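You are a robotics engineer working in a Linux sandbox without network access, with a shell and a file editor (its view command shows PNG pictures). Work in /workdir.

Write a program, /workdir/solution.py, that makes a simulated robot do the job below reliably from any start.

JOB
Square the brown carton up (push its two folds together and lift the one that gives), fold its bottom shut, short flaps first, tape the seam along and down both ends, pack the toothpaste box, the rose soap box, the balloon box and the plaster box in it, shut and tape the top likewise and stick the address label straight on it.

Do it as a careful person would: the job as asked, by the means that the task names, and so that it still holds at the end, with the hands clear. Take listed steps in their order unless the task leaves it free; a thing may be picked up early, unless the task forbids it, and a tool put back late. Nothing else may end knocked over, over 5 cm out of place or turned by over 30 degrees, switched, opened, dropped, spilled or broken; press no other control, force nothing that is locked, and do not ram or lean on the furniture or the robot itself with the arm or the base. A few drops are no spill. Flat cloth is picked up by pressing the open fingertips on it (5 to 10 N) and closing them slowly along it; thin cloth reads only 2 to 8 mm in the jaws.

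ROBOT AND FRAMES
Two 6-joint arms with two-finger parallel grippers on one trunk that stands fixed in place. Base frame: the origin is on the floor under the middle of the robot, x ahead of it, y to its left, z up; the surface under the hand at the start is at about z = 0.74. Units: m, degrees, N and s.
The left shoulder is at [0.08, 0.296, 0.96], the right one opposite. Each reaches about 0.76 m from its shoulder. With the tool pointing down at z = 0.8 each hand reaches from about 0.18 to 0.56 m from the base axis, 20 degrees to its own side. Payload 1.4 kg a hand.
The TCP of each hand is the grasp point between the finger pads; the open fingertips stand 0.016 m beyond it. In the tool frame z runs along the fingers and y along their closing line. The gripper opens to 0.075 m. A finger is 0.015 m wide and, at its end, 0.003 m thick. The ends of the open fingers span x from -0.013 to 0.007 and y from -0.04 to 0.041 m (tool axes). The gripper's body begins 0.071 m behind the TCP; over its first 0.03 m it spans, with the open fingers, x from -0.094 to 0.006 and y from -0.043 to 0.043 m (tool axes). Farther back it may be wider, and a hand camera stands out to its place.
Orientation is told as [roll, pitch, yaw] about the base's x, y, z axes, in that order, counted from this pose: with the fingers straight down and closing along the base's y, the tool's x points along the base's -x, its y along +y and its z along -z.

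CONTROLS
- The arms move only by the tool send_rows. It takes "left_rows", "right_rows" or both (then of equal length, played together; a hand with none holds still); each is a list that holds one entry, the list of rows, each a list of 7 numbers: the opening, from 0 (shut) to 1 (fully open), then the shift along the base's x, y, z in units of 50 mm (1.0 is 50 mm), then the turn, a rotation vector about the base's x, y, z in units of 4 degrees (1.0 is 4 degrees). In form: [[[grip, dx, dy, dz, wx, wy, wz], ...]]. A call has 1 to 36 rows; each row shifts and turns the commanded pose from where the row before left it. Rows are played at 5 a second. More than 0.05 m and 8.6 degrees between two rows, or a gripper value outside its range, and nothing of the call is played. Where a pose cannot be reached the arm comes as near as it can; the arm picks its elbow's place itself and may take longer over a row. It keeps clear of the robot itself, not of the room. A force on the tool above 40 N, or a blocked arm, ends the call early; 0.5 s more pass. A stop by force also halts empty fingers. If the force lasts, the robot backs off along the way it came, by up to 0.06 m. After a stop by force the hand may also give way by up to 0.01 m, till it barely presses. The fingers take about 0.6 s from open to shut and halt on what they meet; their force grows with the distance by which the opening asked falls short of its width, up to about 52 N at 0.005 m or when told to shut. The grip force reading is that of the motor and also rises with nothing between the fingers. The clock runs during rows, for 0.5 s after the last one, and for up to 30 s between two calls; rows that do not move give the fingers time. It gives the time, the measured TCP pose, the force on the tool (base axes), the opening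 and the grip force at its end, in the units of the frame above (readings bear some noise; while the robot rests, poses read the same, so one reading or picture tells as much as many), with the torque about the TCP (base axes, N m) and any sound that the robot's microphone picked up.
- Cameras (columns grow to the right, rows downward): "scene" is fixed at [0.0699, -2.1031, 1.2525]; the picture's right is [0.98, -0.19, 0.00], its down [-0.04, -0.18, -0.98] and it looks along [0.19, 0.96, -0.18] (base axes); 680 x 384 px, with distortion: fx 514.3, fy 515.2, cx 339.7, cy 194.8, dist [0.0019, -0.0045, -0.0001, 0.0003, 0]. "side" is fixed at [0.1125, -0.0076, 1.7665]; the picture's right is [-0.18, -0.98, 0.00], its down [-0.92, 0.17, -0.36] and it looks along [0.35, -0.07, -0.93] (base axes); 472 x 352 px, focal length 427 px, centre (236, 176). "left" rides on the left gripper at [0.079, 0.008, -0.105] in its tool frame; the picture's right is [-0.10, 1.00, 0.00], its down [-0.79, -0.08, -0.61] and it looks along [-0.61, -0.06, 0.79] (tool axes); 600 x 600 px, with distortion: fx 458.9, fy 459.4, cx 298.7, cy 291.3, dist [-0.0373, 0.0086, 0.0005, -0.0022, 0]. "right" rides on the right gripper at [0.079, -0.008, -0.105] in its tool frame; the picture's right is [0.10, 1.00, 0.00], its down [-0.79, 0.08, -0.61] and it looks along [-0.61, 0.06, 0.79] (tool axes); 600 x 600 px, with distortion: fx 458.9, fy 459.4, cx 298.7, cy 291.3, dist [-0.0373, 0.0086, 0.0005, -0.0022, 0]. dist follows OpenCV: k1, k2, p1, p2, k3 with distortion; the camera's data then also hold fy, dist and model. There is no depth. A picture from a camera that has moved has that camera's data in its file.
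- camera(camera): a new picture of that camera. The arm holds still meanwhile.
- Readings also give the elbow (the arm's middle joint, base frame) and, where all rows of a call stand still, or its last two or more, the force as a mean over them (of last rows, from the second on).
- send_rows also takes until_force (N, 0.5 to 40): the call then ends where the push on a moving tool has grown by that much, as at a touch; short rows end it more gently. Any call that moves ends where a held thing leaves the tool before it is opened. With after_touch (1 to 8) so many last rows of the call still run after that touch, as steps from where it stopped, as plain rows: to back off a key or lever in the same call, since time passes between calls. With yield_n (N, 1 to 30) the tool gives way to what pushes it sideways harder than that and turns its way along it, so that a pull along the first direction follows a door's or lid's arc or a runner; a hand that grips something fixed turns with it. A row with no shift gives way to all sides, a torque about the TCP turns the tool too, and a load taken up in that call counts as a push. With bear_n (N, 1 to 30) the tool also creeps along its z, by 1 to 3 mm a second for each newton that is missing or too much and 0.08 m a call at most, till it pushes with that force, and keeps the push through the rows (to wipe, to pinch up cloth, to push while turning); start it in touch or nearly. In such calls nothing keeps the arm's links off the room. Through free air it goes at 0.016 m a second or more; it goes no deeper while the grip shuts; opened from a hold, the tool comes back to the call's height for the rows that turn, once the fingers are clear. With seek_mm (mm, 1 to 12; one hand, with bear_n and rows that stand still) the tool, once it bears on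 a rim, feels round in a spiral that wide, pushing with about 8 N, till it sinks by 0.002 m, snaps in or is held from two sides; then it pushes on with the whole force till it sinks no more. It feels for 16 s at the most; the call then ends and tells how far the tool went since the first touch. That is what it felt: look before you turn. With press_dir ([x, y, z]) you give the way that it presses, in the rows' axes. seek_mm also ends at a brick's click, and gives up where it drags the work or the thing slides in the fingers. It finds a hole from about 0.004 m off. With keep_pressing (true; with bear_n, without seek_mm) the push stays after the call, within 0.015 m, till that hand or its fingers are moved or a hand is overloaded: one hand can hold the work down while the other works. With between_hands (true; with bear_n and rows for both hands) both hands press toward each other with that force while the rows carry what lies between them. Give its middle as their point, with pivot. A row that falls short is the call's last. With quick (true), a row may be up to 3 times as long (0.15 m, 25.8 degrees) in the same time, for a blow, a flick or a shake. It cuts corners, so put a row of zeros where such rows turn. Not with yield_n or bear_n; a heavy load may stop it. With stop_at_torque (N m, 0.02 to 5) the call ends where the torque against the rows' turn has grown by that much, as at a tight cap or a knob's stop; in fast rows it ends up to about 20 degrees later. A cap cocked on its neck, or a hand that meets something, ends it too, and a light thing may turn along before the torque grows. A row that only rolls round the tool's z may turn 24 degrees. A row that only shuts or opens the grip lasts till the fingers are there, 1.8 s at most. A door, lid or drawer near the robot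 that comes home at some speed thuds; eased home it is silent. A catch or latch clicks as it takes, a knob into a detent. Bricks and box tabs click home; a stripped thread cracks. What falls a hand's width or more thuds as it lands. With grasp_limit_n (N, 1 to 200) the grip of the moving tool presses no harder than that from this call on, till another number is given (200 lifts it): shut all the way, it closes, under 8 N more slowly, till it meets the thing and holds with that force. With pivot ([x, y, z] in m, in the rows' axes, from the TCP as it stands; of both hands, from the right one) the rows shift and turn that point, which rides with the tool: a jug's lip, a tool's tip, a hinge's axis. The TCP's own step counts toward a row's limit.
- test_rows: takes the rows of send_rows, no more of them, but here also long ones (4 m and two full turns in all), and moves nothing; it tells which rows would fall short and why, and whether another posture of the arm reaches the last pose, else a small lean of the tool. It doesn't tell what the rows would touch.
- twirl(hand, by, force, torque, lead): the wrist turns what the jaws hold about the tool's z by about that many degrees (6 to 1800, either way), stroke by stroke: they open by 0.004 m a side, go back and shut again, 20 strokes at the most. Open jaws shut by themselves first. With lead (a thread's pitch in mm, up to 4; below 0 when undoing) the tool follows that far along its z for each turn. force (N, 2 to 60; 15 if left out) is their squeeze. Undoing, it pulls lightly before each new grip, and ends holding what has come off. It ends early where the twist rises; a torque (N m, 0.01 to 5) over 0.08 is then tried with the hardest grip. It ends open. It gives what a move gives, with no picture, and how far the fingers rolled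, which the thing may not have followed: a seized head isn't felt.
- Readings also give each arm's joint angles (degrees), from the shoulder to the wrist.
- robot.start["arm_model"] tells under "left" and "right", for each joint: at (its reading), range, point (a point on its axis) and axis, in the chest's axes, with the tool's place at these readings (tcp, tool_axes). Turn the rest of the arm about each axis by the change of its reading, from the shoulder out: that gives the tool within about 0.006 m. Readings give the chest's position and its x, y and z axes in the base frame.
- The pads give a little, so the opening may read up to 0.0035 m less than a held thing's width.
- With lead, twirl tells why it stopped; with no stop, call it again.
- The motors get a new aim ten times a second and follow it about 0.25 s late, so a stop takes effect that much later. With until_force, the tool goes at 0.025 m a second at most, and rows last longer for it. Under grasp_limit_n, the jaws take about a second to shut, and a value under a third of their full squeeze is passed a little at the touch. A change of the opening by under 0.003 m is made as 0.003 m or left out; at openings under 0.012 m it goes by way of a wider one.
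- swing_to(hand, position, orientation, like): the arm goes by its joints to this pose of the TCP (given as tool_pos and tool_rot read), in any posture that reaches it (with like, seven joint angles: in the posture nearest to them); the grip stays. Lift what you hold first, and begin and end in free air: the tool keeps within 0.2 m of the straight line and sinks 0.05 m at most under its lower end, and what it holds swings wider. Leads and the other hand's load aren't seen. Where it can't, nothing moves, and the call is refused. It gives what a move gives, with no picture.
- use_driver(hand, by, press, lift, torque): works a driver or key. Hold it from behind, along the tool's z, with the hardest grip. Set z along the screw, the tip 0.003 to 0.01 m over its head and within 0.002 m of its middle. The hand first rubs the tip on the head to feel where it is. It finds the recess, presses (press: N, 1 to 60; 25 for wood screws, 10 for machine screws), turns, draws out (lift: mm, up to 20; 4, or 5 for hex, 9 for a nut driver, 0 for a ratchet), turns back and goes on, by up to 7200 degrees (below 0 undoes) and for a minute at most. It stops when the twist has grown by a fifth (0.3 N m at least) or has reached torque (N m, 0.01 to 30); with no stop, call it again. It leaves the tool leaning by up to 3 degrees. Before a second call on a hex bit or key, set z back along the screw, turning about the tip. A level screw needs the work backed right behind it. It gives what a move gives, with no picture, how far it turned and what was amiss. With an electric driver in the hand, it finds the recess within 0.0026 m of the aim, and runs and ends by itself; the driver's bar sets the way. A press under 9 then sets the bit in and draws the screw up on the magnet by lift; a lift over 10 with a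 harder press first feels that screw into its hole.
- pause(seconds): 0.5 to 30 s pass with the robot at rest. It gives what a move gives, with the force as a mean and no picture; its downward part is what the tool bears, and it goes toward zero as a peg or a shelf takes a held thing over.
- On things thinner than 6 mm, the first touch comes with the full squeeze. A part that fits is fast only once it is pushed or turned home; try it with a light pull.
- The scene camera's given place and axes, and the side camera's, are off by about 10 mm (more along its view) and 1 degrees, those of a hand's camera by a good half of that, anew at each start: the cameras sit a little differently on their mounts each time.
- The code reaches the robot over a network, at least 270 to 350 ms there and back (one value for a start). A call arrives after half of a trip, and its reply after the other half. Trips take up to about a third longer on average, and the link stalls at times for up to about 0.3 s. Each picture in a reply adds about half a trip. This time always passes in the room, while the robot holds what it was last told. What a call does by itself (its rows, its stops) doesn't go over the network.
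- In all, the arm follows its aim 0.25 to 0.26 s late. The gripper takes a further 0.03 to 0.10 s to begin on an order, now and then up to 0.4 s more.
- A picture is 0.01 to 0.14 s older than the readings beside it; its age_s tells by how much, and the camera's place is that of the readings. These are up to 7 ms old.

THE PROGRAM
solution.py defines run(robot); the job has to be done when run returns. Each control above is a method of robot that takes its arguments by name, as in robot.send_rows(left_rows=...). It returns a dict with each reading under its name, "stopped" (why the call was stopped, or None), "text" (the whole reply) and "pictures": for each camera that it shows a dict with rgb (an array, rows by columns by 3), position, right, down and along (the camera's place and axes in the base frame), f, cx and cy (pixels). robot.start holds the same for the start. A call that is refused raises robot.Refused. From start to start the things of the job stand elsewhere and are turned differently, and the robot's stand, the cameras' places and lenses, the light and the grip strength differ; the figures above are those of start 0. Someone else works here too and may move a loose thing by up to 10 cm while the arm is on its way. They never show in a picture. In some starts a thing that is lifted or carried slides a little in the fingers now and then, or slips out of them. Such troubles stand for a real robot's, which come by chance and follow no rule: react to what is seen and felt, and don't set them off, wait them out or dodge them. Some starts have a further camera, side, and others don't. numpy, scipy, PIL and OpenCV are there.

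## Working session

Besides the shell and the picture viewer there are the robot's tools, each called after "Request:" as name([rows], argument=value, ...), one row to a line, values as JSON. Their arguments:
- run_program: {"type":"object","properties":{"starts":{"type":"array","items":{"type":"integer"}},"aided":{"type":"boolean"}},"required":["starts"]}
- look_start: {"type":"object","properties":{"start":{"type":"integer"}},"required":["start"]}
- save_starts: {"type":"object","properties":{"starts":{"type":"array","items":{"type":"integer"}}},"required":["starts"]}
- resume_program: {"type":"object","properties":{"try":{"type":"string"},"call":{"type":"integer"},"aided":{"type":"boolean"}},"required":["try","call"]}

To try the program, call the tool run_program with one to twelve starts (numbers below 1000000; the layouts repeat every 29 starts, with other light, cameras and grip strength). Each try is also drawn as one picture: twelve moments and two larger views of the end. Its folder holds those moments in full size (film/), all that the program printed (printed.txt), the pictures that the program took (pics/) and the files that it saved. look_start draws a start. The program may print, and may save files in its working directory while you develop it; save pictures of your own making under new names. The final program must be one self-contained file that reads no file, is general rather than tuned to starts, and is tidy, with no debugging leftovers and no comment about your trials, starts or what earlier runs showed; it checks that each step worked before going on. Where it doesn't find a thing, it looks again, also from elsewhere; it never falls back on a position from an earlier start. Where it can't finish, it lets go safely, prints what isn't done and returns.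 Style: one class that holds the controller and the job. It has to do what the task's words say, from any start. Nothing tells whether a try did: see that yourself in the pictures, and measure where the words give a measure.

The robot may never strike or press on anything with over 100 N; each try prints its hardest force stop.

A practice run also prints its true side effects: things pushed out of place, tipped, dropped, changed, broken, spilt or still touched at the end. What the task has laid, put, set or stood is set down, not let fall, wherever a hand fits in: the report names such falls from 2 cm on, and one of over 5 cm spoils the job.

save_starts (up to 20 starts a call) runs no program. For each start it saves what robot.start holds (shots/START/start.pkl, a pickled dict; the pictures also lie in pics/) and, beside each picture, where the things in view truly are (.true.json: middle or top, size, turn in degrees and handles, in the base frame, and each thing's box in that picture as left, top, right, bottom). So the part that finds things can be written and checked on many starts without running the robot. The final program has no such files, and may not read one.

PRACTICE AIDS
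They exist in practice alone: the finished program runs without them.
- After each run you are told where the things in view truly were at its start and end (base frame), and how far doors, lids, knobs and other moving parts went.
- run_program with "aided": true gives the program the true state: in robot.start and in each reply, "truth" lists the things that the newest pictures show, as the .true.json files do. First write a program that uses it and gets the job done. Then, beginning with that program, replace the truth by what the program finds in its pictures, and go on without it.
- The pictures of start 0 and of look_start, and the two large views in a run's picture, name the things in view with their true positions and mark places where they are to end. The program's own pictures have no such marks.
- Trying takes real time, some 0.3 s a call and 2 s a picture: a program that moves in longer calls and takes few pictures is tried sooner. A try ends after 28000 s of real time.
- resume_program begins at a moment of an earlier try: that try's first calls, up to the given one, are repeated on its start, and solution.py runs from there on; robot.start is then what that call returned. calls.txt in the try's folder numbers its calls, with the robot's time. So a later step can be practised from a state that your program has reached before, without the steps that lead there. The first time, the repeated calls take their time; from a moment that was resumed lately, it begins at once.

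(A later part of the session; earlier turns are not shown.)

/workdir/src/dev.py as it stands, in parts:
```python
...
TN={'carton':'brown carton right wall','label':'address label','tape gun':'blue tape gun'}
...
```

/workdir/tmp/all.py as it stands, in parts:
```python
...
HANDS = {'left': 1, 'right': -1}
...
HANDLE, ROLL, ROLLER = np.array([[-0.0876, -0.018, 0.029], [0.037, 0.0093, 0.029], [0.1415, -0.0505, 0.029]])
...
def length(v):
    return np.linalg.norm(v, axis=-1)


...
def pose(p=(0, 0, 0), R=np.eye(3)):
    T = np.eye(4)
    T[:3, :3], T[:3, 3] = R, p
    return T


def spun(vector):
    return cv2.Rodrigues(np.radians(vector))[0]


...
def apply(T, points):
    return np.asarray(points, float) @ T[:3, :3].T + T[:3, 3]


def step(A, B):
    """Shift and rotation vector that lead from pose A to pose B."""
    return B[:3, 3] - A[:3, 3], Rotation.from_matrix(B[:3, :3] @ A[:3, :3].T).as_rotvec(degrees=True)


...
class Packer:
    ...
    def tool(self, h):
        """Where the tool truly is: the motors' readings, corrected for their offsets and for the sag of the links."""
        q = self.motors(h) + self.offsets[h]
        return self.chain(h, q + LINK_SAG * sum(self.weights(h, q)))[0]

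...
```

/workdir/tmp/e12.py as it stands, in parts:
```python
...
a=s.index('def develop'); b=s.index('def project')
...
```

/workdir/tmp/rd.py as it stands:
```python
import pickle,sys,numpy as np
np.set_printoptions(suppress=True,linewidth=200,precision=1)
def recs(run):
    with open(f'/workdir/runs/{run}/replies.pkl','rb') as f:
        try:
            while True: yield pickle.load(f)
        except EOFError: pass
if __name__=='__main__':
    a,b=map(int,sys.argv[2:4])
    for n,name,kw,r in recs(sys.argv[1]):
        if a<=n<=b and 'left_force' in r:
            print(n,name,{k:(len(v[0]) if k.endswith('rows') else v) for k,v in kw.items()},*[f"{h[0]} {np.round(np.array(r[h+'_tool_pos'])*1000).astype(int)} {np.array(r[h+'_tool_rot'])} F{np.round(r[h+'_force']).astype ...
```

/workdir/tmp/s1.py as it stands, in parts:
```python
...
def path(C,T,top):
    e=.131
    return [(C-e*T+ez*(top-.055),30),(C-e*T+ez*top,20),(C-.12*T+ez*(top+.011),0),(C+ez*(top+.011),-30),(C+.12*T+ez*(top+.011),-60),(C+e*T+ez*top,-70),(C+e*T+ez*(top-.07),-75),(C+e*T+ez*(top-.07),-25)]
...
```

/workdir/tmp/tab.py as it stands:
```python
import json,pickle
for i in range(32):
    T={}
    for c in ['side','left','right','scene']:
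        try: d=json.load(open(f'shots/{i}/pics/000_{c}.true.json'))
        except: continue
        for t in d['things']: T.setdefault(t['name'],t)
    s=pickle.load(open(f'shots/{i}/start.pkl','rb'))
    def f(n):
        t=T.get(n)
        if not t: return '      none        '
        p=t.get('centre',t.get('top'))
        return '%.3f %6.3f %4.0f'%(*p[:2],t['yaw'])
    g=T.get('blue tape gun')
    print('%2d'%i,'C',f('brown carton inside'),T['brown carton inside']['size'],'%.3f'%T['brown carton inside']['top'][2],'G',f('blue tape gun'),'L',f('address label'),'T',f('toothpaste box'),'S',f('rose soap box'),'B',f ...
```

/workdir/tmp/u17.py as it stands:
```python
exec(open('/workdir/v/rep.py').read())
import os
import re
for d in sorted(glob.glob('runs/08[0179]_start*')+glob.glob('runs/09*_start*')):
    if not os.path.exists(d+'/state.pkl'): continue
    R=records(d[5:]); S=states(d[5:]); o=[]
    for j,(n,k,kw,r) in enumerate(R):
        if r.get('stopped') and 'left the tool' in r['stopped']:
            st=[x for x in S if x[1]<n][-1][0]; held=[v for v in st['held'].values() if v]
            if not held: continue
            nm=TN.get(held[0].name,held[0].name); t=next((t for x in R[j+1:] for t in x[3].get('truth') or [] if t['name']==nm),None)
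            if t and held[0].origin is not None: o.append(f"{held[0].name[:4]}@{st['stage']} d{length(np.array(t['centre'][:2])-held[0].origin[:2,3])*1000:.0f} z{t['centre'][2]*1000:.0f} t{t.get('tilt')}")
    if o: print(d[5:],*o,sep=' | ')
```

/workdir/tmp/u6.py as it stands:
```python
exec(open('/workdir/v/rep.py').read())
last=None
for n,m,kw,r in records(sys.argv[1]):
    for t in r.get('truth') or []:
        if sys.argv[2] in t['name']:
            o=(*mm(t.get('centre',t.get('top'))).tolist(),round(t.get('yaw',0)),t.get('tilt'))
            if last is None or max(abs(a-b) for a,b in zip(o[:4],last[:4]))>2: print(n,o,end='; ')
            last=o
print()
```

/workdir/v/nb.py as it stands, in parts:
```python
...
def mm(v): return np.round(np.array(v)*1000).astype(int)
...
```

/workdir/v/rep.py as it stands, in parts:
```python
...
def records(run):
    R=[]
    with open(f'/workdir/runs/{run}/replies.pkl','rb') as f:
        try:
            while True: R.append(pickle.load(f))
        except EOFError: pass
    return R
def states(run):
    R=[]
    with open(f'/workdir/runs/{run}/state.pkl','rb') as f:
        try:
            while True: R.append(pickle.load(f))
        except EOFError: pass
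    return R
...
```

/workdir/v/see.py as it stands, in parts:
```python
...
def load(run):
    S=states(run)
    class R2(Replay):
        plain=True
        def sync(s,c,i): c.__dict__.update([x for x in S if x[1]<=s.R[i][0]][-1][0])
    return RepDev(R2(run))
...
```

```bash
cd /workdir && cat v/rep.py | head -50; cat > tmp/w2.py <<'E'
exec(open('/workdir/v/rep.py').read())
import sys,re
for run in sys.argv[1:]:
    R={n:(k,kw,r) for n,k,kw,r in records(run)}; S=states(run)
    c=Packer.__new__(Packer); out={}
    seen=set()
    for st,n,_ in S:
        if n in seen or n not in R: continue
        seen.add(n); k,kw,r=R[n]
        if k!='send_rows' or r['stopped'] or len(kw)!=1: continue
        h='left' if 'left_rows' in kw else 'right'
        rows=kw[h+'_rows'][0]
        if len(rows)<8 or np.abs(np.array(rows[-1][1:])).max()>1e-6: continue
        c.__dict__.update(st); c.reading=r
        d,w=step(c.tool(h),c.aim[h])
        out.setdefault((st['stage'],h),[]).append((length(d)*1000,length(w),bool(st['held'][h])))
    print(run)
    for h in HANDS:
        print(' ',h,*[f"{s}:{np.median([a[0] for a in v]):.0f}/{max(a[0] for a in v):.0f}/{max(a[1] for a in v):.1f}" for (s,k),v in sorted(out.items()) if k==h])
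E
python3 tmp/w2.py 090_start{15,17,36,9} 087_start*[0-9] 2>&1 | tail -14 | cut -c1-250
```

```text
# offline replay helpers: views(run) gives a Dev controller and the hand views of a recorded try
exec(open('/workdir/v/nb.py').read()); exec(open('/workdir/src/dev.py').read())
def records(run):
    R=[]
    with open(f'/workdir/runs/{run}/replies.pkl','rb') as f:
        try:
            while True: R.append(pickle.load(f))
        except EOFError: pass
    return R
def states(run):
    R=[]
    with open(f'/workdir/runs/{run}/state.pkl','rb') as f:
        try:
            while True: R.append(pickle.load(f))
        except EOFError: pass
    return R
class Replay:
    plain=True; Refused=RuntimeError
    def __init__(s,run):
        s.run=run; s.R=records(run); s.start=s.R[0][3]; s.n=0; s.truth={}; s.fresh=[]; s.files=sorted(glob.glob(f'/workdir/runs/{run}/pics/*.png'))
        for n,m,kw,r in s.R:
            for t in r.get('truth') or []: s.truth.setdefault(t['name'],t)
        s.fresh=list(s.truth)
    def picture(s,i):
        n,m,kw,r=s.R[i]; h=kw['camera']; r=dict(r); k=1-sum(1 for x in s.R[i:] if x[1]=='camera')
        fs=[f for f in s.files if not f.split('/')[-1].startswith('000_')]
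        r['pictures']={h:dict(r['pictures'][h],rgb=np.array(Image.open(fs[k-1]).convert('RGB')))}; assert h in fs[k-1],(fs[k-1],h)
        return r
class RepDev(Dev):
    def __init__(s,robot): s.held={h:None for h in HANDS}; super().__init__(robot)
    def save(s): pass
    def view(s,i):
        R=s.robot.R; s.reading=[r for n,m,kw,r in R[:i] if 'left_tool_pos' in r][-1]; s.robot.camera=lambda camera: s.robot.picture(i)
        if hasattr(s.robot,'sync'): s.robot.sync(s,i)
        v=s.snap(R[i][2]['camera']); v.n=R[i][0]; v.truth={t['name']:t for t in R[i][3].get('truth') or []}; return v
    def all_views(s): return [s.view(i) for i,x in enumerate(s.robot.R) if x[1]=='camera' and x[2]['camera'] in HANDS]
def sheet(ims,cols,size,name='/workdir/tmp/m.png'):
    ims=[cv2.resize(np.ascontiguousarray(i),(size,size*i.shape[0]//i.shape[1]),interpolation=cv2.INTER_AREA) for i in ims]; ims+=[ims[0]*0]*(-len(ims)%cols)
    Image.fromarray(np.vstack([np.hstack(ims[i:i+cols]) for i in range(0,len(ims),cols)])).save(name)
PAL={'green':(100,200,100),'white':(255,255,255),'dark':(0,0,0),'brown':(150,100,50),'orange':(255,128,0),'teal':(0,160,160),'pink':(255,100,180),'yellow':(255,255,0),'blue':(0,0,255),'black':(200,0,200)}
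def classes(v):
    im=np.full(v.rgb.shape,128,np.uint8)
    for k,col in PAL.items(): im[v.masks[k]]=col
    return im[::-1,::-1]
  left 0:1/3/0.6 1:2/4/0.6 2:2/3/0.4 3:5/5/0.4 4:2/4/0.6 5:3/50/10.8 6:3/4/0.4 7:1/2/0.6 8:3/4/0.6 9:2/2/0.7 10:2/2/0.7 11:3/4/0.7 12:4/46/9.3 13:2/4/0.7 15:3/3/0.3
  right 0:2/4/0.6 1:2/2/0.6 2:3/5/0.7 3:2/3/0.3 4:2/4/0.7 5:4/8/1.1 6:3/4/0.6 7:3/4/0.3 8:5/6/0.8 9:2/3/0.4 10:2/4/0.4 11:5/13/3.4 12:3/13/3.1 13:3/4/0.3 14:2/2/0.7 15:3/3/0.4 16:3/4/0.4
090_start36
  left 0:2/3/0.5 1:2/2/0.5 2:2/3/0.4 3:4/4/0.4 4:2/3/0.6 5:3/49/11.3 6:1/1/0.4 7:2/5/0.4 8:2/8/1.7 9:3/3/0.9 10:1/1/0.7 11:3/5/1.3 12:3/42/9.3 13:2/2/0.4 15:3/3/0.4
  right 0:2/5/0.7 1:2/3/0.6 2:2/4/0.6 3:2/2/0.4 4:1/3/0.3 5:3/5/1.0 6:4/5/0.5 7:3/3/0.3 8:3/4/0.4 9:3/4/0.5 10:1/2/0.5 11:2/11/2.6 12:4/9/2.8 13:2/3/0.7 14:3/3/0.6 15:3/3/0.4 16:4/5/0.7 17:4/4/0.3
090_start9
  left 0:2/4/0.3 1:1/1/0.4 2:2/3/0.4 3:3/3/0.3 4:2/4/0.7 5:4/47/11.3 6:4/4/0.4 7:3/4/0.4 8:5/5/0.5 9:5/5/0.5 10:3/3/0.7 11:4/4/0.6 12:2/45/9.2 13:3/4/0.5 15:2/2/0.2
  right 0:2/2/0.6 1:3/3/0.6 2:2/3/0.6 3:3/3/0.4 4:2/2/0.3 5:2/4/0.9 6:1/2/0.8 7:1/4/0.9 8:2/2/0.7 9:2/2/0.9 10:2/6/0.8 11:3/11/2.8 12:4/13/3.0 13:4/4/0.7 14:3/3/0.2 15:2/2/0.8 16:3/5/1.2 17:3/3/0.4
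Traceback (most recent call last):
  File "/workdir/tmp/w2.py", line 4, in <module>
    R={n:(k,kw,r) for n,k,kw,r in records(run)}; S=states(run)
                                  ~~~~~~~^^^^^
  File "<string>", line 5, in records
FileNotFoundError: [Errno 2] No such file or directory: '/workdir/runs/087_start*[0-9]/replies.pkl'
```

```bash
cd /workdir && ls runs/090_start11/pics | sed -n '60,90p' | tr '\n' ' '; cat tmp/pc.py; grep -n "^18[5-9]\|^19[0-3]" runs/090_start11/calls.txt | cut -c1-120; head -8 runs/090_start11/log.txt | cut -c1-150; python3 - <<'E'
import pickle
f=open('/workdir/runs/090_start11/replies.pkl','rb')
try:
    while True:
        n,k,kw,r=pickle.load(f)
        if 188<=n<=191 and 'text' in r: print(n,k,[l for l in r['text'].split('\n') if l.startswith(('heard','stopped','clock'))])
except EOFError: pass
E
```

```text
105_right.png 108_left.json 108_left.png 111_left.json 111_left.png 112_right.json 112_right.png 123_side.json 123_side.png 134_side.json 134_side.png 140_right.json 140_right.png 142_left.json 142_left.png 144_right.json 144_right.png 146_left.json 146_left.png 152_left.json 152_left.png 156_side.json 156_side.png 161_right.json 161_right.png 163_left.json 163_left.png 166_right.json 166_right.png 174_right.json 174_right.png # python3 tmp/pc.py RUN n... : raw pictures of those calls -> tmp/m.png
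import sys; A=sys.argv[1:]
exec(open('/workdir/v/rep.py').read())
R=Replay(A[0]); ims=[]
for i,x in enumerate(R.R):
    if x[1]=='camera' and str(x[0]) in A[1:]:
        h=x[2]['camera']; im=R.picture(i)['pictures'][h]['rgb']; s=max(im.shape); im=np.rot90(im,2) if h in HANDS else im
        ims.append(np.pad(im,((0,s-im.shape[0]),(0,s-im.shape[1]),(0,0))))
sheet(ims,min(len(ims),4 if len(ims)!=6 else 3),500 if len(ims)<4 else 380)
185:185 476.6 s send_rows
186:186 478.1 s send_rows
187:187 479.8 s send_rows
188:188 487.4 s send_rows
189:189 487.7 s camera
190:190 488.3 s camera
191:191 490.4 s pause
192:192 491.6 s send_rows
193:193 493.8 s send_rows
== 0 find the things #0 t0
  cal 3123 [array([-0.1,  0.2, -0.7,  1.2, -0.6,  2. ]), array([-0.6,  0.2, -0.8,  4.5, -0.9,  0.2])]
   [ 340  800 -550  660] cart tape labe toot rose plas ball
== 1 make room #34 t92
   #49 tape gun [ 585 -327] 7 err [-15  -6]-1.1 sd 0.5 0.2 n 107 ev 0.96
   #51 tape gun [ 585 -326] 6 err [-15  -5]-2.0 sd 0.7 0.2 n 48 ev 0.96
   #51 confirm tape gun 0.95 44.13400868119571 [1 1] -0.8
   #63 tape gun [ 405 -496] 41 err [-12  -2]-0.2 sd 0.3 0.2 n 132 ev 0.94
188 send_rows ['clock: 487.4', 'heard: thud', 'stopped in row 31 (right hand): the held thing left the tool; the commanded pose is now the measured one']
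189 camera []
190 camera []
191 pause ['clock: 490.4', 'heard: thud']
```

```bash
cd /workdir && python3 tmp/pc.py 090_start11 189 190 && cp tmp/m.png tmp/m1.png; python3 tmp/u6.py 090_start11 "blue tape gun" | tr ';' '\n' | tail -3; python3 tmp/u6.py 090_start16 "blue tape gun" | tr ';' '\n' | tail -4;  python3 tmp/rd.py 090_start16 263 267 | cut -d' ' -f1-4,16- | cut -c1-200; python3 tmp/u17.py
```

```text
 187 (418, -493, 828, 41, 1)
 188 (451, -520, 773, 118, 162)
 
 263 (448, 149, 1159, -77, 97)
 265 (606, -478, 1003, 100, 56)
 266 (622, -592, 769, 100, 0)
 
263 send_rows {'right_rows': 8} ] F[1 0 1] w38 r [ 452  192 1195] [-100.3  -49.   103.5] F[ 1  3 -4] w22 
265 send_rows {'right_rows': 36} ] F[0 0 0] w38 r [ 632 -506 1050] [ 35.8 -46.7 -80.6] F[ 4 -2 -2] w22 
266 send_rows {'right_rows': 20} ] F[1 0 1] w38 r [ 512 -591  933] [  25.7  -18.8 -101.5] F[ 2 -1  1] w0 stopped in row 9 (right hand):
080_start26 | tape@5 d120 z767 t175
080_start6 | plas@1 d316 z753 t0
081_start1 | tape@5 d387 z769 t0
087_start1 | tape@12 d181 z769 t0
089_start15 | rose@8 d109 z767 t90 | rose@8 d115 z767 t90 | ball@9 d51 z758 t0
089_start20 | tape@12 d350 z769 t0
090_start16 | tape@5 d285 z769 t0
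```

View /workdir/tmp/m.png

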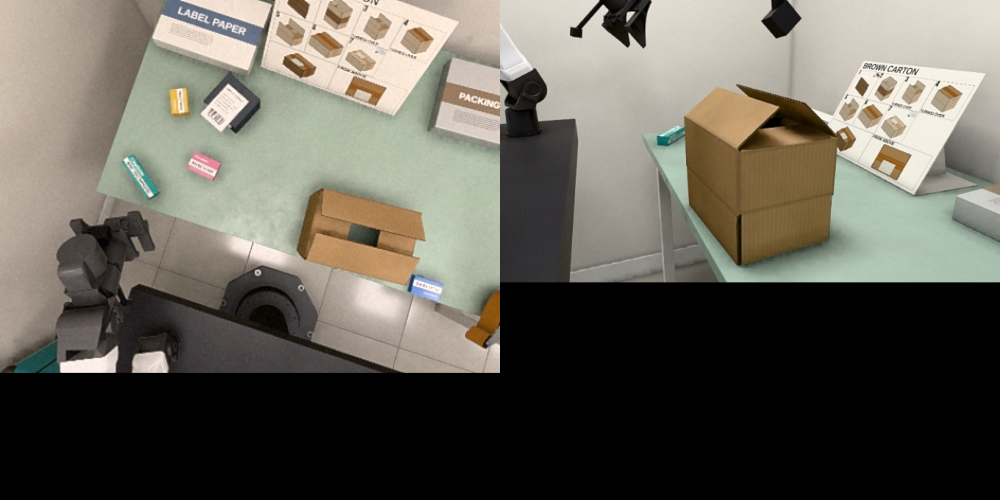

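```bash
cd /workdir && cat > tmp/w3.py <<'E'
exec(open('/workdir/v/rep.py').read())
import os,re
for d in sorted(glob.glob('runs/0[789]?_start*')):
    if not os.path.exists(d+'/state.pkl'): continue
    try: R=records(d[5:]); S=states(d[5:])
    except Exception as e: continue
    for j,(n,k,kw,r) in enumerate(R):
        if r.get('stopped') and 'left the tool' in r['stopped']:
            st=[x for x in S if x[1]<n]
            if not st: continue
            st=st[-1][0]; held=[(h,v) for h,v in st['held'].items() if v]
            if not held: continue
            h,v=held[0]; nm=TN.get(v.name,v.name); t=next((t for x in R[j+1:] for t in x[3].get('truth') or [] if t['name']==nm),None)
            T=pose(r[h+'_tool_pos'],Rotation.from_euler('xyz',r[h+'_tool_rot'],degrees=True).as_matrix()*(-1,1,-1))@v.pose
            print(d[5:],v.name[:5],st['stage'],f'#{n}',re.findall(r'row (\d+)',r['stopped'])[0],'/',len(kw.get(h+'_rows',[[]])[0]),'at',mm(T[:3,3]),'x',np.round(T[:3,0],1),'->',t and mm(t['centre']),t and t.get('tilt'),'table',mm([st['table'].near,st['table'].right]), 't%.0f'%r['clock'])
E
python3 tmp/w3.py; python3 tmp/tab.py 2>/dev/null | head -32 | cut -c1-150
```

```text
073_start3 tape  5 #201 8 / 8 at [ 538 -253 1073] x [-0.1  0.1 -1. ] -> None None table [ 270 -700] t483
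080_start26 tape  5 #190 1 / 0 at [ 566 -321 1039] x [ 0.1  0.  -1. ] -> [ 485 -589  767] 175 table [ 300 -690] t463
080_start6 plast 1 #201 10 / 10 at [ 551 -402  799] x [ 0.5  0.9 -0. ] -> [ 565 -434  753] 0 table [ 260 -540] t500
081_start1 tape  5 #227 25 / 36 at [ 659  -82 1175] x [-0.  -0.4 -0.9] -> [ 679 -250  769] 0 table [ 310 -550] t556
082_start1 plast 1 #36 9 / 24 at [ 364 -283  799] x [-0.6 -0.8  0. ] -> [ 374 -270  753] 0 table [ 310 -540] t108
087_start1 tape  12 #427 15 / 33 at [ 533 -442  838] x [ 0.1  0.9 -0.4] -> [ 564 -466  769] 0 table [ 310 -540] t1025
089_start15 rose  8 #344 17 / 27 at [465  17 989] x [-0.  -1.   0.1] -> [504 208 767] 90 table [ 290 -590] t810
089_start15 rose  8 #419 14 / 26 at [541  74 998] x [ 0.2 -0.9  0.3] -> [593 159 767] 90 table [ 290 -590] t947
089_start15 ballo 9 #488 7 / 33 at [426 153 926] x [ 1.  -0.1  0.2] -> [373 189 758] 0 table [ 290 -590] t1124
089_start20 tape  12 #499 25 / 36 at [ 683 -202 1185] x [ 0.1 -0.1 -1. ] -> [ 623 -340  769] 0 table [ 250 -600] t1233
090_start11 tape  5 #188 31 / 31 at [ 498 -347 1162] x [ 0.2  0.  -1. ] -> None None table [ 340 -550] t487
090_start16 tape  5 #266 9 / 20 at [ 511 -552  884] x [ 0.2  0.9 -0.4] -> [ 622 -592  769] 0 table [ 200 -740] t639
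 0 C 0.457  0.021  -89 [0.228, 0.158] 0.828 G 0.468 -0.483  -14 L 0.596  0.236  -59 T 0.342  0.232  -73 S 0.446  0.235 -101 B 0.357  0.373 -102 P 0.46
 1 C 0.472  0.099  -81 [0.228, 0.158] 0.828 G       none         L 0.617  0.338  -95 T 0.383  0.313   67 S 0.494  0.371  114 B 0.538  0.529  -38 P 0.3
 2 C 0.466  0.114  -91 [0.228, 0.158] 0.828 G       none         L 0.713  0.321  -80 T 0.421  0.342   71 S 0.598  0.325  151 B 0.571  0.468   32 P 0.4
 3 C 0.405 -0.005  -90 [0.228, 0.158] 0.828 G 0.484 -0.441   10 L 0.535  0.240  -90 T 0.310  0.191  104 S 0.419  0.245  168 B 0.351  0.367  138 P 0.33
 4 C 0.354  0.019  -64 [0.228, 0.158] 0.828 G       none         L 0.483  0.313  -83 T 0.337  0.421  -96 S 0.345  0.218    1 B 0.452  0.486  155 P 0.3
 5 C 0.362  0.165 -103 [0.228, 0.158] 0.828 G 0.431 -0.262   -3 L 0.523  0.413  -62 T 0.286  0.405  -92 S 0.376  0.393  177 B 0.361  0.525  101 P 0.30
 6 C 0.405  0.145  -90 [0.228, 0.158] 0.828 G       none         L 0.535  0.390  -90 T 0.296  0.422   78 S 0.410  0.345  -93 B 0.415  0.499   -8 P 0.3
 7 C 0.458  0.107 -113 [0.228, 0.158] 0.828 G       none         L 0.465  0.331  -98 T 0.356  0.324 -120 S 0.399  0.479  108 B 0.550  0.483  -98 P 0.3
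 8 C 0.400  0.011  -82 [0.228, 0.158] 0.828 G 0.550 -0.422   10 L 0.648  0.271  -83 T 0.446  0.279  -99 S 0.543  0.250 -103 B 0.565  0.457  -58 P 0.42
 9 C 0.391  0.033  -76 [0.228, 0.158] 0.828 G       none         L 0.603  0.273  -94 T 0.382  0.448   45 S 0.476  0.243 -157 B 0.502  0.429  176 P 0.4
10 C 0.438  0.144  -85 [0.228, 0.158] 0.828 G       none         L 0.651  0.356  -95 T 0.410  0.369  103 S 0.519  0.344  -51 B 0.436  0.506  -56 P 0.4
11 C 0.428  0.143  -72 [0.228, 0.158] 0.828 G       none         L 0.694  0.359 -114 T 0.441  0.538 -126 S 0.527  0.372  -98 B 0.685  0.500   23 P 0.5
12 C 0.439  0.001  -73 [0.228, 0.158] 0.828 G       none         L 0.586  0.280 -104 T 0.404  0.384  -63 S 0.416  0.255  -99 B 0.322  0.194  -31 P 0.3
13 C 0.378 -0.037  -73 [0.228, 0.158] 0.828 G       none         L 0.605  0.196 -119 T 0.369  0.267    5 S 0.380  0.180 -104 B 0.411  0.372   79 P 0.3
14 C 0.401  0.120  -95 [0.228, 0.158] 0.828 G       none         L 0.490  0.421  -97 T 0.283  0.354  -90 S 0.363  0.302 -176 B 0.361  0.451   78 P 0.3
15 C 0.392  0.087  -92 [0.228, 0.158] 0.828 G       none         L 0.577  0.325  -71 T 0.370  0.298  -88 S 0.462  0.295  -83 B 0.615  0.505 -173 P 0.4
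16 C 0.419 -0.064  -78 [0.228, 0.158] 0.828 G       none         L 0.498  0.211  -77 T 0.290  0.231 -101 S 0.281  0.093 -126 B 0.396  0.215    3 P 0.3
17 C 0.413 -0.020 -106 [0.228, 0.158] 0.828 G       none         L 0.526  0.276  -82 T 0.317  0.279 -104 S 0.414  0.171   90 B 0.426  0.287  -98 P 0.3
18 C 0.483  0.112 -111 [0.228, 0.158] 0.828 G       none         L 0.623  0.345  -94 T 0.377  0.254 -104 S 0.471  0.326  -89 B 0.426  0.517 -173 P 0.3
19 C 0.427 -0.018  -70 [0.228, 0.158] 0.828 G       none         L 0.651  0.255 -116 T 0.395  0.281   82 S 0.488  0.216  -89 B 0.496  0.380   58 P 0.4
20 C 0.477  0.078  -96 [0.228, 0.158] 0.828 G       none         L 0.555  0.299  -56 T 0.453  0.426  -92 S 0.356  0.263  -94 B 0.352  0.421  -65 P 0.3
21 C 0.416  0.146  -87 [0.228, 0.158] 0.828 G       none         L 0.520  0.413 -124 T 0.317  0.370  -83 S 0.399  0.378  -96 B 0.403  0.576 -132 P 0.3
22 C 0.455 -0.005  -90 [0.228, 0.158] 0.828 G       none         L 0.585  0.240  -90 T 0.582  0.357  169 S 0.357  0.295   70 B 0.464  0.255  122 P 0.3
23 C 0.474  0.136  -95 [0.228, 0.158] 0.828 G       none         L 0.643  0.371  -83 T 0.374  0.433  -86 S 0.498  0.342  143 B 0.504  0.460 -116 P 0.3
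24 C 0.457 -0.038  -70 [0.228, 0.158] 0.828 G       none         L 0.600  0.203  -58 T 0.392  0.373 -101 S 0.427  0.182  -45 B 0.504  0.385   14 P 0.3
25 C 0.405  0.145  -90 [0.228, 0.158] 0.828 G 0.484 -0.291   10 L 0.535  0.390  -90 T 0.327  0.349  -66 S 0.440  0.387  163 B 0.442  0.481   78 P 0.33
26 C 0.476 -0.012  -97 [0.228, 0.158] 0.828 G       none         L 0.585  0.240  -90 T 0.380  0.240  -87 S 0.459  0.203   80 B 0.520  0.356   16 P 0.3
27 C 0.457  0.014  -87 [0.228, 0.158] 0.828 G       none         L 0.644  0.261  -73 T 0.413  0.241  -98 S 0.487  0.258   96 B 0.518  0.399  -23 P 0.4
28 C 0.475  0.177  -87 [0.228, 0.158] 0.828 G       none         L 0.674  0.392 -124 T 0.421  0.396  -83 S 0.528  0.432   -9 B 0.438  0.533 -107 P 0.4
29 C 0.457  0.021  -89 [0.228, 0.158] 0.828 G       none         L 0.596  0.235  -59 T 0.342  0.232  -73 S 0.446  0.234 -101 B 0.358  0.373 -102 P 0.4
30 C 0.472  0.099  -81 [0.228, 0.158] 0.828 G       none         L 0.617  0.338  -95 T 0.383  0.313   67 S 0.494  0.371  114 B 0.538  0.529  -38 P 0.3
31 C 0.466  0.114  -91 [0.228, 0.158] 0.828 G       none         L 0.713  0.321  -80 T 0.421  0.342   71 S 0.598  0.325  151 B 0.571  0.468   32 P 0.4
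```

```bash
cd /workdir && cat > tmp/w4.py <<'E'
exec(open('/workdir/v/rep.py').read())
import sys
for run in sys.argv[1:]:
    R=records(run); S=states(run); last={}
    for st,n,_ in S: last[n]=st
    print(run,'table',mm([S[-1][0]['table'].near,S[-1][0]['table'].right]))
    prev=None; tot=0; dist=0; t0=None
    for n,k,kw,r in R:
        if k=='send_rows' and prev is not None:
            for h in HANDS:
                held=prev['held'][h]
                if held and held.name=='tape gun' and h+'_rows' in kw:
                    T=prev['sent'][h].copy(); tr=[]
                    for row in kw[h+'_rows'][0]:
                        T=pose(T[:3,3]+np.array(row[1:4])*.05,spun(np.array(row[4:])*4)@T[:3,:3]); tr.append(apply(T@held.pose,ROLL))
                    if len(tr)>=14 and 'until_force' not in kw and length(np.diff(tr,axis=0)).max()>.016: print(' ',prev['stage'],n,len(tr),*[f"({p[0]*100:.0f},{p[1]*100:.0f},{p[2]*100:.0f})" for p in tr[::5]+tr[-1:]])
                    if n not in last: prev=dict(prev,sent={**prev['sent'],h:T})
        if n in last: prev=last[n]
E
python3 tmp/w4.py 090_start{17,39,16} | cut -c1-200; cat src/p5.py | sed -n 1,75p
```

```text
090_start17 table [ 260 -700]
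  5 208 30 (35,-43,84) (37,-42,87) (40,-40,90) (42,-39,93) (45,-39,98) (48,-37,106) (49,-36,111)
  5 265 36 (46,10,118) (52,0,123) (58,-5,119) (65,-11,117) (66,-21,112) (63,-33,106) (57,-43,100) (47,-50,95) (47,-50,95)
  5 266 18 (47,-50,95) (43,-49,89) (38,-47,85) (35,-44,83) (34,-44,83)
  12 521 30 (34,-44,83) (36,-42,85) (39,-40,86) (41,-40,88) (44,-39,92) (47,-37,98) (48,-36,103)
  12 578 36 (44,10,108) (50,1,109) (60,-6,105) (64,-15,102) (65,-27,98) (64,-34,94) (60,-41,89) (54,-45,86) (54,-45,86)
  12 579 33 (53,-46,85) (48,-49,83) (43,-51,82) (38,-53,82) (35,-54,83) (30,-43,83) (33,-44,83) (34,-44,83)
090_start39 table [ 300 -550]
  1 50 19 (58,-28,83) (54,-30,85) (48,-40,88) (42,-45,87) (39,-45,84)
  5 181 31 (39,-45,84) (41,-43,87) (42,-42,89) (44,-41,92) (46,-40,96) (49,-38,102) (50,-37,108) (50,-37,108)
  5 239 36 (47,10,115) (51,14,111) (55,12,110) (62,-0,109) (65,-13,108) (65,-22,104) (64,-30,100) (61,-37,97) (61,-37,97)
  5 240 34 (60,-39,97) (56,-45,95) (51,-50,93) (45,-55,93) (43,-59,91) (43,-59,88) (40,-49,84) (39,-45,83)
  12 562 36 (48,8,107) (52,-4,103) (55,-11,102) (62,-15,105) (66,-22,105) (63,-33,98) (56,-42,92) (46,-45,87) (46,-45,87)
  12 563 20 (43,-45,86) (40,-44,85) (39,-43,84) (39,-44,84) (38,-45,84)
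  16 630 19 (41,-47,85) (50,-45,97) (55,-40,98) (59,-32,87) (59,-28,83)
090_start16 table [ 200 -740]
  5 208 30 (38,-50,85) (41,-47,88) (43,-44,91) (45,-42,95) (47,-40,99) (48,-38,106) (49,-37,111)
  5 265 36 (48,9,117) (54,0,119) (56,-7,124) (58,-14,126) (65,-23,120) (68,-33,112) (65,-43,105) (61,-47,98) (61,-47,98)
  5 266 20 (60,-48,97) (53,-50,91) (46,-51,87) (41,-51,85) (38,-51,84)

    # ---------------------------------------------------------------- squaring the carton up

    def see_carton(self):
        return self.find('carton', 'right', 'left', least=2)

    def drag(self, goal, grips, press, opening):
        """Slides the carton to a place with both hands pressing on it; grips(h) are a hand's possible poses on it."""
        start, blocks = self.places['carton'], self.obstacles('carton')
        way = [blend(start, goal, k) for k in (0, 0.5, 1)]
        hands = {h: max(grips(h), key=lambda H: min(0.012, self.ease(h, [T @ H for T in way], blocks, opening))) for h in HANDS}
        at = lambda h, T, push=press: self.pushing(h, np.eye(4), T @ hands[h], -push * Z)
        self.bring(**{h: (raised(at(h, start, 0), 0.08), opening) for h in HANDS})
        self.confirm('carton', *HANDS)
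        self.move(**{h: raised(at(h, start, 0), 0.03) for h in HANDS}, speed=0.015)
        for h in HANDS if self.carton.lying else ():
            self.feel(h, raised(at(h, start, 0), -0.01), 4)
            hands[h] = raised(hands[h], self.tool(h)[2, 3] - (start @ hands[h])[2, 3])
        self.move(**{h: at(h, start) for h in HANDS}, speed=0.008)
        ends, leads = {h: apply(goal @ inverse(start), self.fingertip(h)) for h in HANDS}, {h: np.zeros(3) for h in HANDS}
        for _ in range(6):
            self.move(**{h: pose(leads[h]) @ at(h, goal) for h in HANDS}, speed=0.01, spin=3)
            lags = {h: (ends[h] - self.fingertip(h)) * (1, 1, 0) for h in HANDS}
            leads = {h: np.clip(leads[h] + lags[h], -0.03, 0.03) for h in HANDS}
            self.note('drag', lags)
            if max(map(length, lags.values())) < 0.003:
                break
        self.move(**{h: [at(h, goal), at(h, goal, 0), raised(at(h, goal, 0), 0.08)] for h in HANDS}, speed=0.012)
        self.places['carton'] = goal

    def slide_flat(self):
        """Slides the flat carton to its place by the flaps that point to the robot."""
        def grips(h):
            return [pose((-0.075, HANDS[h] * y, 0.008)) @ turn(Z, yaw) @ turn(X, -HANDS[h] * roll) @ turn(Y, -pitch) @ DOWN @ pose(-TIP * Z)
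                    for y, yaw, roll, pitch in grid((0.12, 0.08), (0, -25, 25), (0, 15, -15), (0, 15, 30))]
        for _ in range(4):
            if close_to(self.see_carton(), self.squaring, 0.018, 5):
                return
            self.drag(self.squaring, grips, 6, 0)
        raise RuntimeError('the flat carton does not slide')

    @staticmethod
    def at_fold(h, angle, slid=0.0, lift=0.0):
        """A shut hand at its fold when the short walls have risen by an angle; the frame is under the lower long wall."""
        if h == 'left':
            y, z, roll = 0.123 - (lift - 0.003) * cos(angle) / sin(angle) * (lift > 0), lift, -np.interp(angle, (72, 85, 108), (20, 32, 48))
        else:
            lean, depth = np.interp(angle, (0, 85, 108), (12, 18, 42)), np.interp(angle, (0, 45, 108, 150), (0.008, 0.015, 0.015, 0.004))
            y = -0.123 - 0.17 * cos(angle) - 0.0035 * sin(angle) - depth * sin(lean)
            z, roll = 0.002 + 0.17 * sin(angle) - depth * cos(lean), 14 - lean
        return pose((-0.01, y - slid, z)) @ turn(X, roll) @ turn(Y, -15) @ DOWN @ pose(-TIP * Z)

    @staticmethod
    def slide_for(O):
        """How far the carton is to slide to the right while it opens, to come within easy reach of the right hand."""
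        return max(0.01, O[1, 3] + 0.145)

    def squaring_hands(self, T):
        O = T @ pose(0.085 * Y)
        return {'left': [pose(0.012 * Y) @ O @ self.at_fold('left', 2), O @ self.at_fold('left', 108, self.slide_for(O), 0.03)],
                'right': [pose(-0.012 * Y) @ O @ self.at_fold('right', 2), O @ self.at_fold('right', 141, self.slide_for(O))]}

    def open_tube(self, strength):
        """Pushes the folds together, lifts the right one and holds it far past square for a while, since the card springs back."""
        O, begin = self.places['carton'] @ pose(0.085 * sin(self.carton.shear) * Y), max(2.0, 90 - self.carton.shear)
        slide, floor = self.slide_for(O), {'left': 0.0, 'right': 0.002}

        def at(h, angle, push=0.0, down=0.0, slid=0.0, lift=0.0, off=0.0):
            T = pose((0, HANDS[h] * off, floor[h])) @ self.at_fold(h, angle, slid * slide, lift)
            return self.pushing(h, O, T, (0, -HANDS[h] * push, -down))

        def rise(*angles):
            pushes = np.interp(angles, (11, 16, 22, 30, 45, 72), (strength, 0.8 * strength, 14, 10, 6, 3))
            self.move([at('left', begin, push, 3 + push / 5) for push in pushes],
                      [at('right', a, push, 0.4 * push * sin(a)) for a, push in zip(angles, pushes)], speed=0.008, spin=3)
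```

```bash
cd /workdir && cat src/p7.py; sed -n 76,212p src/p0.py | grep -A1 "^def " | grep -v "^--" | cut -c1-150; cat tmp/ed.py; cat rs.py
```

```text
    # ---------------------------------------------------------------- turning over and packing

    @staticmethod
    def at_ends(T, height, angle, tilt=0, off=0.0):
        """The hands on the short walls of the carton, over T and turned over by an angle: the left is the crank, the right the pivot."""
        K = raised(T, height) @ turn(X, tilt) @ turn(Y, angle)
        crank, pivot = K @ tip_at((0, 0.1235 + off, -0.018), -Y, x=X) @ turn(Z, -10), apply(K, (0, -0.1235 - off, -0.018))
        return {'left': turn(T[:3, 0], 7 - tilt, apply(crank, TIP * Z) + 0.03 * Z) @ crank,
                'right': tip_at(pivot, T[:3, :3] @ (cos(10) * level(50) - sin(10) * Z), x=-T[:3, 0])}

    def landing_hands(self, T):
        return {h: [self.at_ends(T, height, 180, off=off)[h] for height, off in ((0.0525, 0), (0.0525, 0.02), (0.2, 0.05))] for h in HANDS}

    def turn_over(self):
        """Lifts the carton between both hands, turns it about its long axis and sets it down on its taped bottom."""
        start = self.see_carton()
        way = [(start, 0.136, 0, 0), (start, 0.156, 0, 0)]
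        way += [(blend(start, self.landing, a / 180), np.interp(a, (0, 30, 90, 150, 180), (0.175, 0.2, 0.195, 0.16, 0.12)), a, 7)
                for a in range(0, 181, 15)]
        way += [(self.landing, 0.0775, 180, 0), (self.landing, 0.0525, 180, 0)]

        def goals(stages, push=0, off=0.0):
            return {h: [(self.pushing(h, np.eye(4), self.at_ends(*stage, off)[h], push * (Z / 30 - HANDS[h] * stage[0][:3, 1])), 0.9 * (h == 'left'))
                        for stage in stages] for h in HANDS}
        self.bring(**{h: goal for h, (goal,) in goals([(start, 0.2, 0, 0)], off=0.04).items()})
        self.confirm('carton', *HANDS)
        self.move(**goals(way[:1], off=0.025))
        self.move(**goals(way[:1]), speed=0.006)
        self.move(**goals(way[:1], 15), speed=0.006)
        self.note('at', 'squeeze', 'inside')
        if abs((self.fingertip('left') - self.fingertip('right')) @ start[:3, 1] - 0.247) > 0.015:
            raise RuntimeError('the carton is not between the hands')
        self.move(**goals(way[1:3], 15), speed=0.01, spin=5)
        self.move(**goals(way[3:-2], 15), speed=0.015, spin=6)
        self.move(**goals(way[-2:-1], 15), speed=0.01)
        self.move(**goals(way[-1:], 15), speed=0.004)
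        self.note('at', 'down', 'inside')
        self.places['carton'], self.carton.shear = self.landing, self.carton.shear * -1
        self.carton.upper, self.carton.lower = np.zeros(4), np.full(4, 90.0)
        self.move(**goals(way[-1:]), speed=0.008)
        self.move(**goals(way[-1:], off=0.02), speed=0.008)
        self.move(**goals([(self.landing, 0.2, 180, 0)], off=0.05))
        self.see_carton()

    def choose_seat(self, name):
        """Where a box is to lie in the carton's frame: on the first seat on which it rests steadily under the lid."""
        long, wide, high = self.forms[name]
        feet, rated = grid(*np.linspace(-0.45, 0.45, 9) * [[wide], [long]], [0]), []
        for seat in (SEATS[name], *SPARE_SEATS, *SEATS.values()):
            heights = np.full(len(feet), FLOOR)
            for other, T in self.packed.items():
                beneath = (np.abs(apply(inverse(T), feet + (*seat, 0))[:, :2]) < np.array(self.forms[other][:2]) / 2).all(1)
                heights[beneath & (other != name)] = max(FLOOR, T[2, 3]) + self.forms[other][2]
            borne = feet[heights > heights.max() - 0.006, :2]
            steady = min(*borne.max(0), *-borne.min(0)) > 0.004
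            rated.append((steady + 2 * (heights.max() + high < 0.044), (*seat, heights.max())))
        return max(rated, key=lambda entry: entry[0])[1]

    def seating(self, name, seat, h, H):
        """The best way to set a box, held like this, on a seat: how easy it is, and the box's pose."""
        (long, wide, high), K, walls, options = self.forms[name], self.carton_frame(), self.solid('carton'), []
        for way, roll, nod in grid((90, -90), (0, 7, 14), (0, -10, 10, -20, 20)):
            middle = seat + (high + wide * sin(roll) + long * abs(sin(nod))) / 2 * Z
            T = K @ pose(middle) @ turn(Y, -roll * np.sign(seat[0])) @ turn(Z, way) @ turn(Y, nod) @ pose(-high / 2 * Z)
            if self.margin(h, T @ H, raised(T @ H, 0.12)) > 0:
                ease = self.ease(h, [T @ H, raised(T @ H, 0.04)], walls, (wide + 0.01) / JAW)
                options.append((min(ease, 0.01) - 0.0002 * abs(nod) - 0.0001 * roll, T))
        return max(options, key=lambda option: option[0], default=(-1, None))

    def packing_grip(self, name, seat):
        """How well the best grip suits both a box where it lies and its seat, and that grip."""
        picks = [(self.pick_ease(name, grip), grip) for grip in self.grips(name)]
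        rated = [(min(ease + 0.004, self.seating(name, seat, *grip[:2])[0]), grip) for ease, grip in picks if ease > -0.02]
        return max(rated, key=lambda entry: entry[0], default=(-1, picks[0][1]))

    def lay_in(self, name):
        """Sets a box on its seat. One that has fallen into the carton and is hard to get at stays where it is."""
        self.shift(self.packing)
        seat = self.choose_seat(name)
        if self.packing_grip(name, seat)[0] < -0.003:
            if name in self.packed:
                return
            self.stow(name, sorted(self.grips(name)[:60], key=lambda grip: -self.seating(name, seat, *grip[:2])[0])[:6])
        h = self.take(name, lambda: self.packing_grip(name, seat)[1])
        self.packed.pop(name, None)
        self.gauge(h, self.snap(h), self.parts(name, np.eye(4)))
        for looked_again in (False, True):
            T = self.seating(name, seat, h, inverse(self.held[h].pose))[1]
            if T is None:
                raise RuntimeError(f'the {name} cannot be set into the carton as it is held')
            above = TABLE + 0.205 - T[2, 3]
            self.bring(**{h: (raised(T @ inverse(self.held[h].pose), above), 0)})
            if looked_again or self.still_there([self.snap(h)], 'carton'):
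                break
            self.retire(h)
            self.see_carton()
        self.put(h, T, above)
        self.packed[name] = pose(seat) @ turn(Z, 90)

    def pack(self, name):
        if name not in self.packed:
            T = inverse(self.carton_frame()) @ self.places[name]
            if name in self.fallen or (np.abs(T[:2, 3]) < (0.085, 0.12)).all():
                self.packed[name] = T
            if name not in self.fallen:
                self.lay_in(name)
        self.places.pop(name, None)
        self.fallen.discard(name)
        inside, views = np.array([block(self.carton_frame(), (0.16, 0.23, 0.09))]), []
        for h in 2 * list(HANDS):
            views.append(self.look(h, spots(inside, 0.04, 0.7), views, (70, 90)))
            if (views[-1].masks[BOXES[name][0]] & covered(views[-1], inside)).sum() > 300:
                return
        self.places[name] = on_table(*(self.carton_frame() @ self.packed.pop(name))[:2, 3], 0)
        self.fallen.add(name)
        raise RuntimeError(f'the {name} is not in the carton')
def cross(a, b):
    return a[..., [1, 2, 0]] * b[..., [2, 0, 1]] - a[..., [2, 0, 1]] * b[..., [1, 2, 0]]
def level(a):
    """The level unit vector with bearing a."""
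def bearing(v):
    return np.degrees(np.arctan2(v[1], v[0]))
def wrap(a, period=360):
    return (a + period / 2) % period - period / 2
def pose(p=(0, 0, 0), R=np.eye(3)):
    T = np.eye(4)
def spun(vector):
    return cv2.Rodrigues(np.radians(vector))[0]
def turn(axis, a, about=(0, 0, 0)):
    """The rotation by a about an axis through a point."""
def on_table(x, y, yaw):
    return pose((x, y, TABLE)) @ turn(Z, yaw)
def raised(T, height):
    return pose(height * Z) @ T
def aimed(p, z, x=None, y=None):
    """The pose at p with this z axis and its x or y axis as near as may be to the one given."""
def tip_at(p, z, x=None, y=None):
    """The tool pose with the fingertips at p."""
def apply(T, points):
    return np.asarray(points, float) @ T[:3, :3].T + T[:3, 3]
def step(A, B):
    """Shift and rotation vector that lead from pose A to pose B."""
def close_to(A, B, distance, angle):
    shift, spin = step(A, B)
def blend(A, B, k):
    shift, spin = step(A, B)
def changed(record, **fields):
    return SimpleNamespace(**{**vars(record), **fields})
def block(T, size, at=(0, 0, 0)):
    """A cuboid, as the map from the unit cube."""
def disc(T, radius, height, at):
    return [block(T @ pose(at) @ turn(Z, a), (1.954 * radius, 0.523 * radius, height)) for a in range(0, 180, 30)]
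def swollen(blocks, by):
    scale = 1 + 2 * by / np.linalg.norm(blocks[:, :3, :3], axis=1)
def spots(blocks, pitch, fill=1.0):
    """Points that fill the blocks, or that share of them, about `pitch` apart."""
def grid(*axes):
    return np.array(list(itertools.product(*axes)))
def balls_at(points, radius):
    return np.column_stack([points, np.broadcast_to(radius, len(points))])
def moved(T, balls):
    return balls_at(apply(T, balls[:, :3]), balls[:, 3])
def gap(balls, others):
    """The least distance between two sets of balls."""
def clearance(balls, blocks):
    """The least distance from balls to blocks."""
def carton_blocks(K, shear, upper, lower):
    """The carton's panels: z along the tube, y along its long walls, and flaps in the order far, left, near, right."""
def sub(f,*pairs):
    s=open('/workdir/'+f).read()
    for a,b in zip(pairs[::2],pairs[1::2]):
        assert s.count(a)==1,(f,a,s.count(a)); s=s.replace(a,b)
    open('/workdir/'+f,'w').write(s)
def between(f,a,b,new):
    s=open('/workdir/'+f).read(); i=s.index(a); j=s.index(b,i) if b else len(s); open('/workdir/'+f,'w').write(s[:i]+new+s[j:])
#!/usr/bin/env python3
# ./rs.py TRY CALL : after mk.sh, embeds the Dev state of that moment in solution.py
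import sys,pickle
tr,call=sys.argv[1],int(sys.argv[2]); best=None
with open(f'/workdir/runs/{tr}/state.pkl','rb') as f:
    try:
        while True:
            st=pickle.load(f)
            if st[1]<=call: best=st
    except EOFError: pass
best=(best[0],call,best[2]); best[0].pop('stage',None) if len(sys.argv)>3 else None
if len(sys.argv)>3: best[0]['stage']=int(sys.argv[3])
s=open('/workdir/solution.py').read().replace("RESUME=''","RESUME='%s'"%pickle.dumps(best).hex()); open('/workdir/solution.py','w').write(s); print('stage',best[0]['stage'])
```

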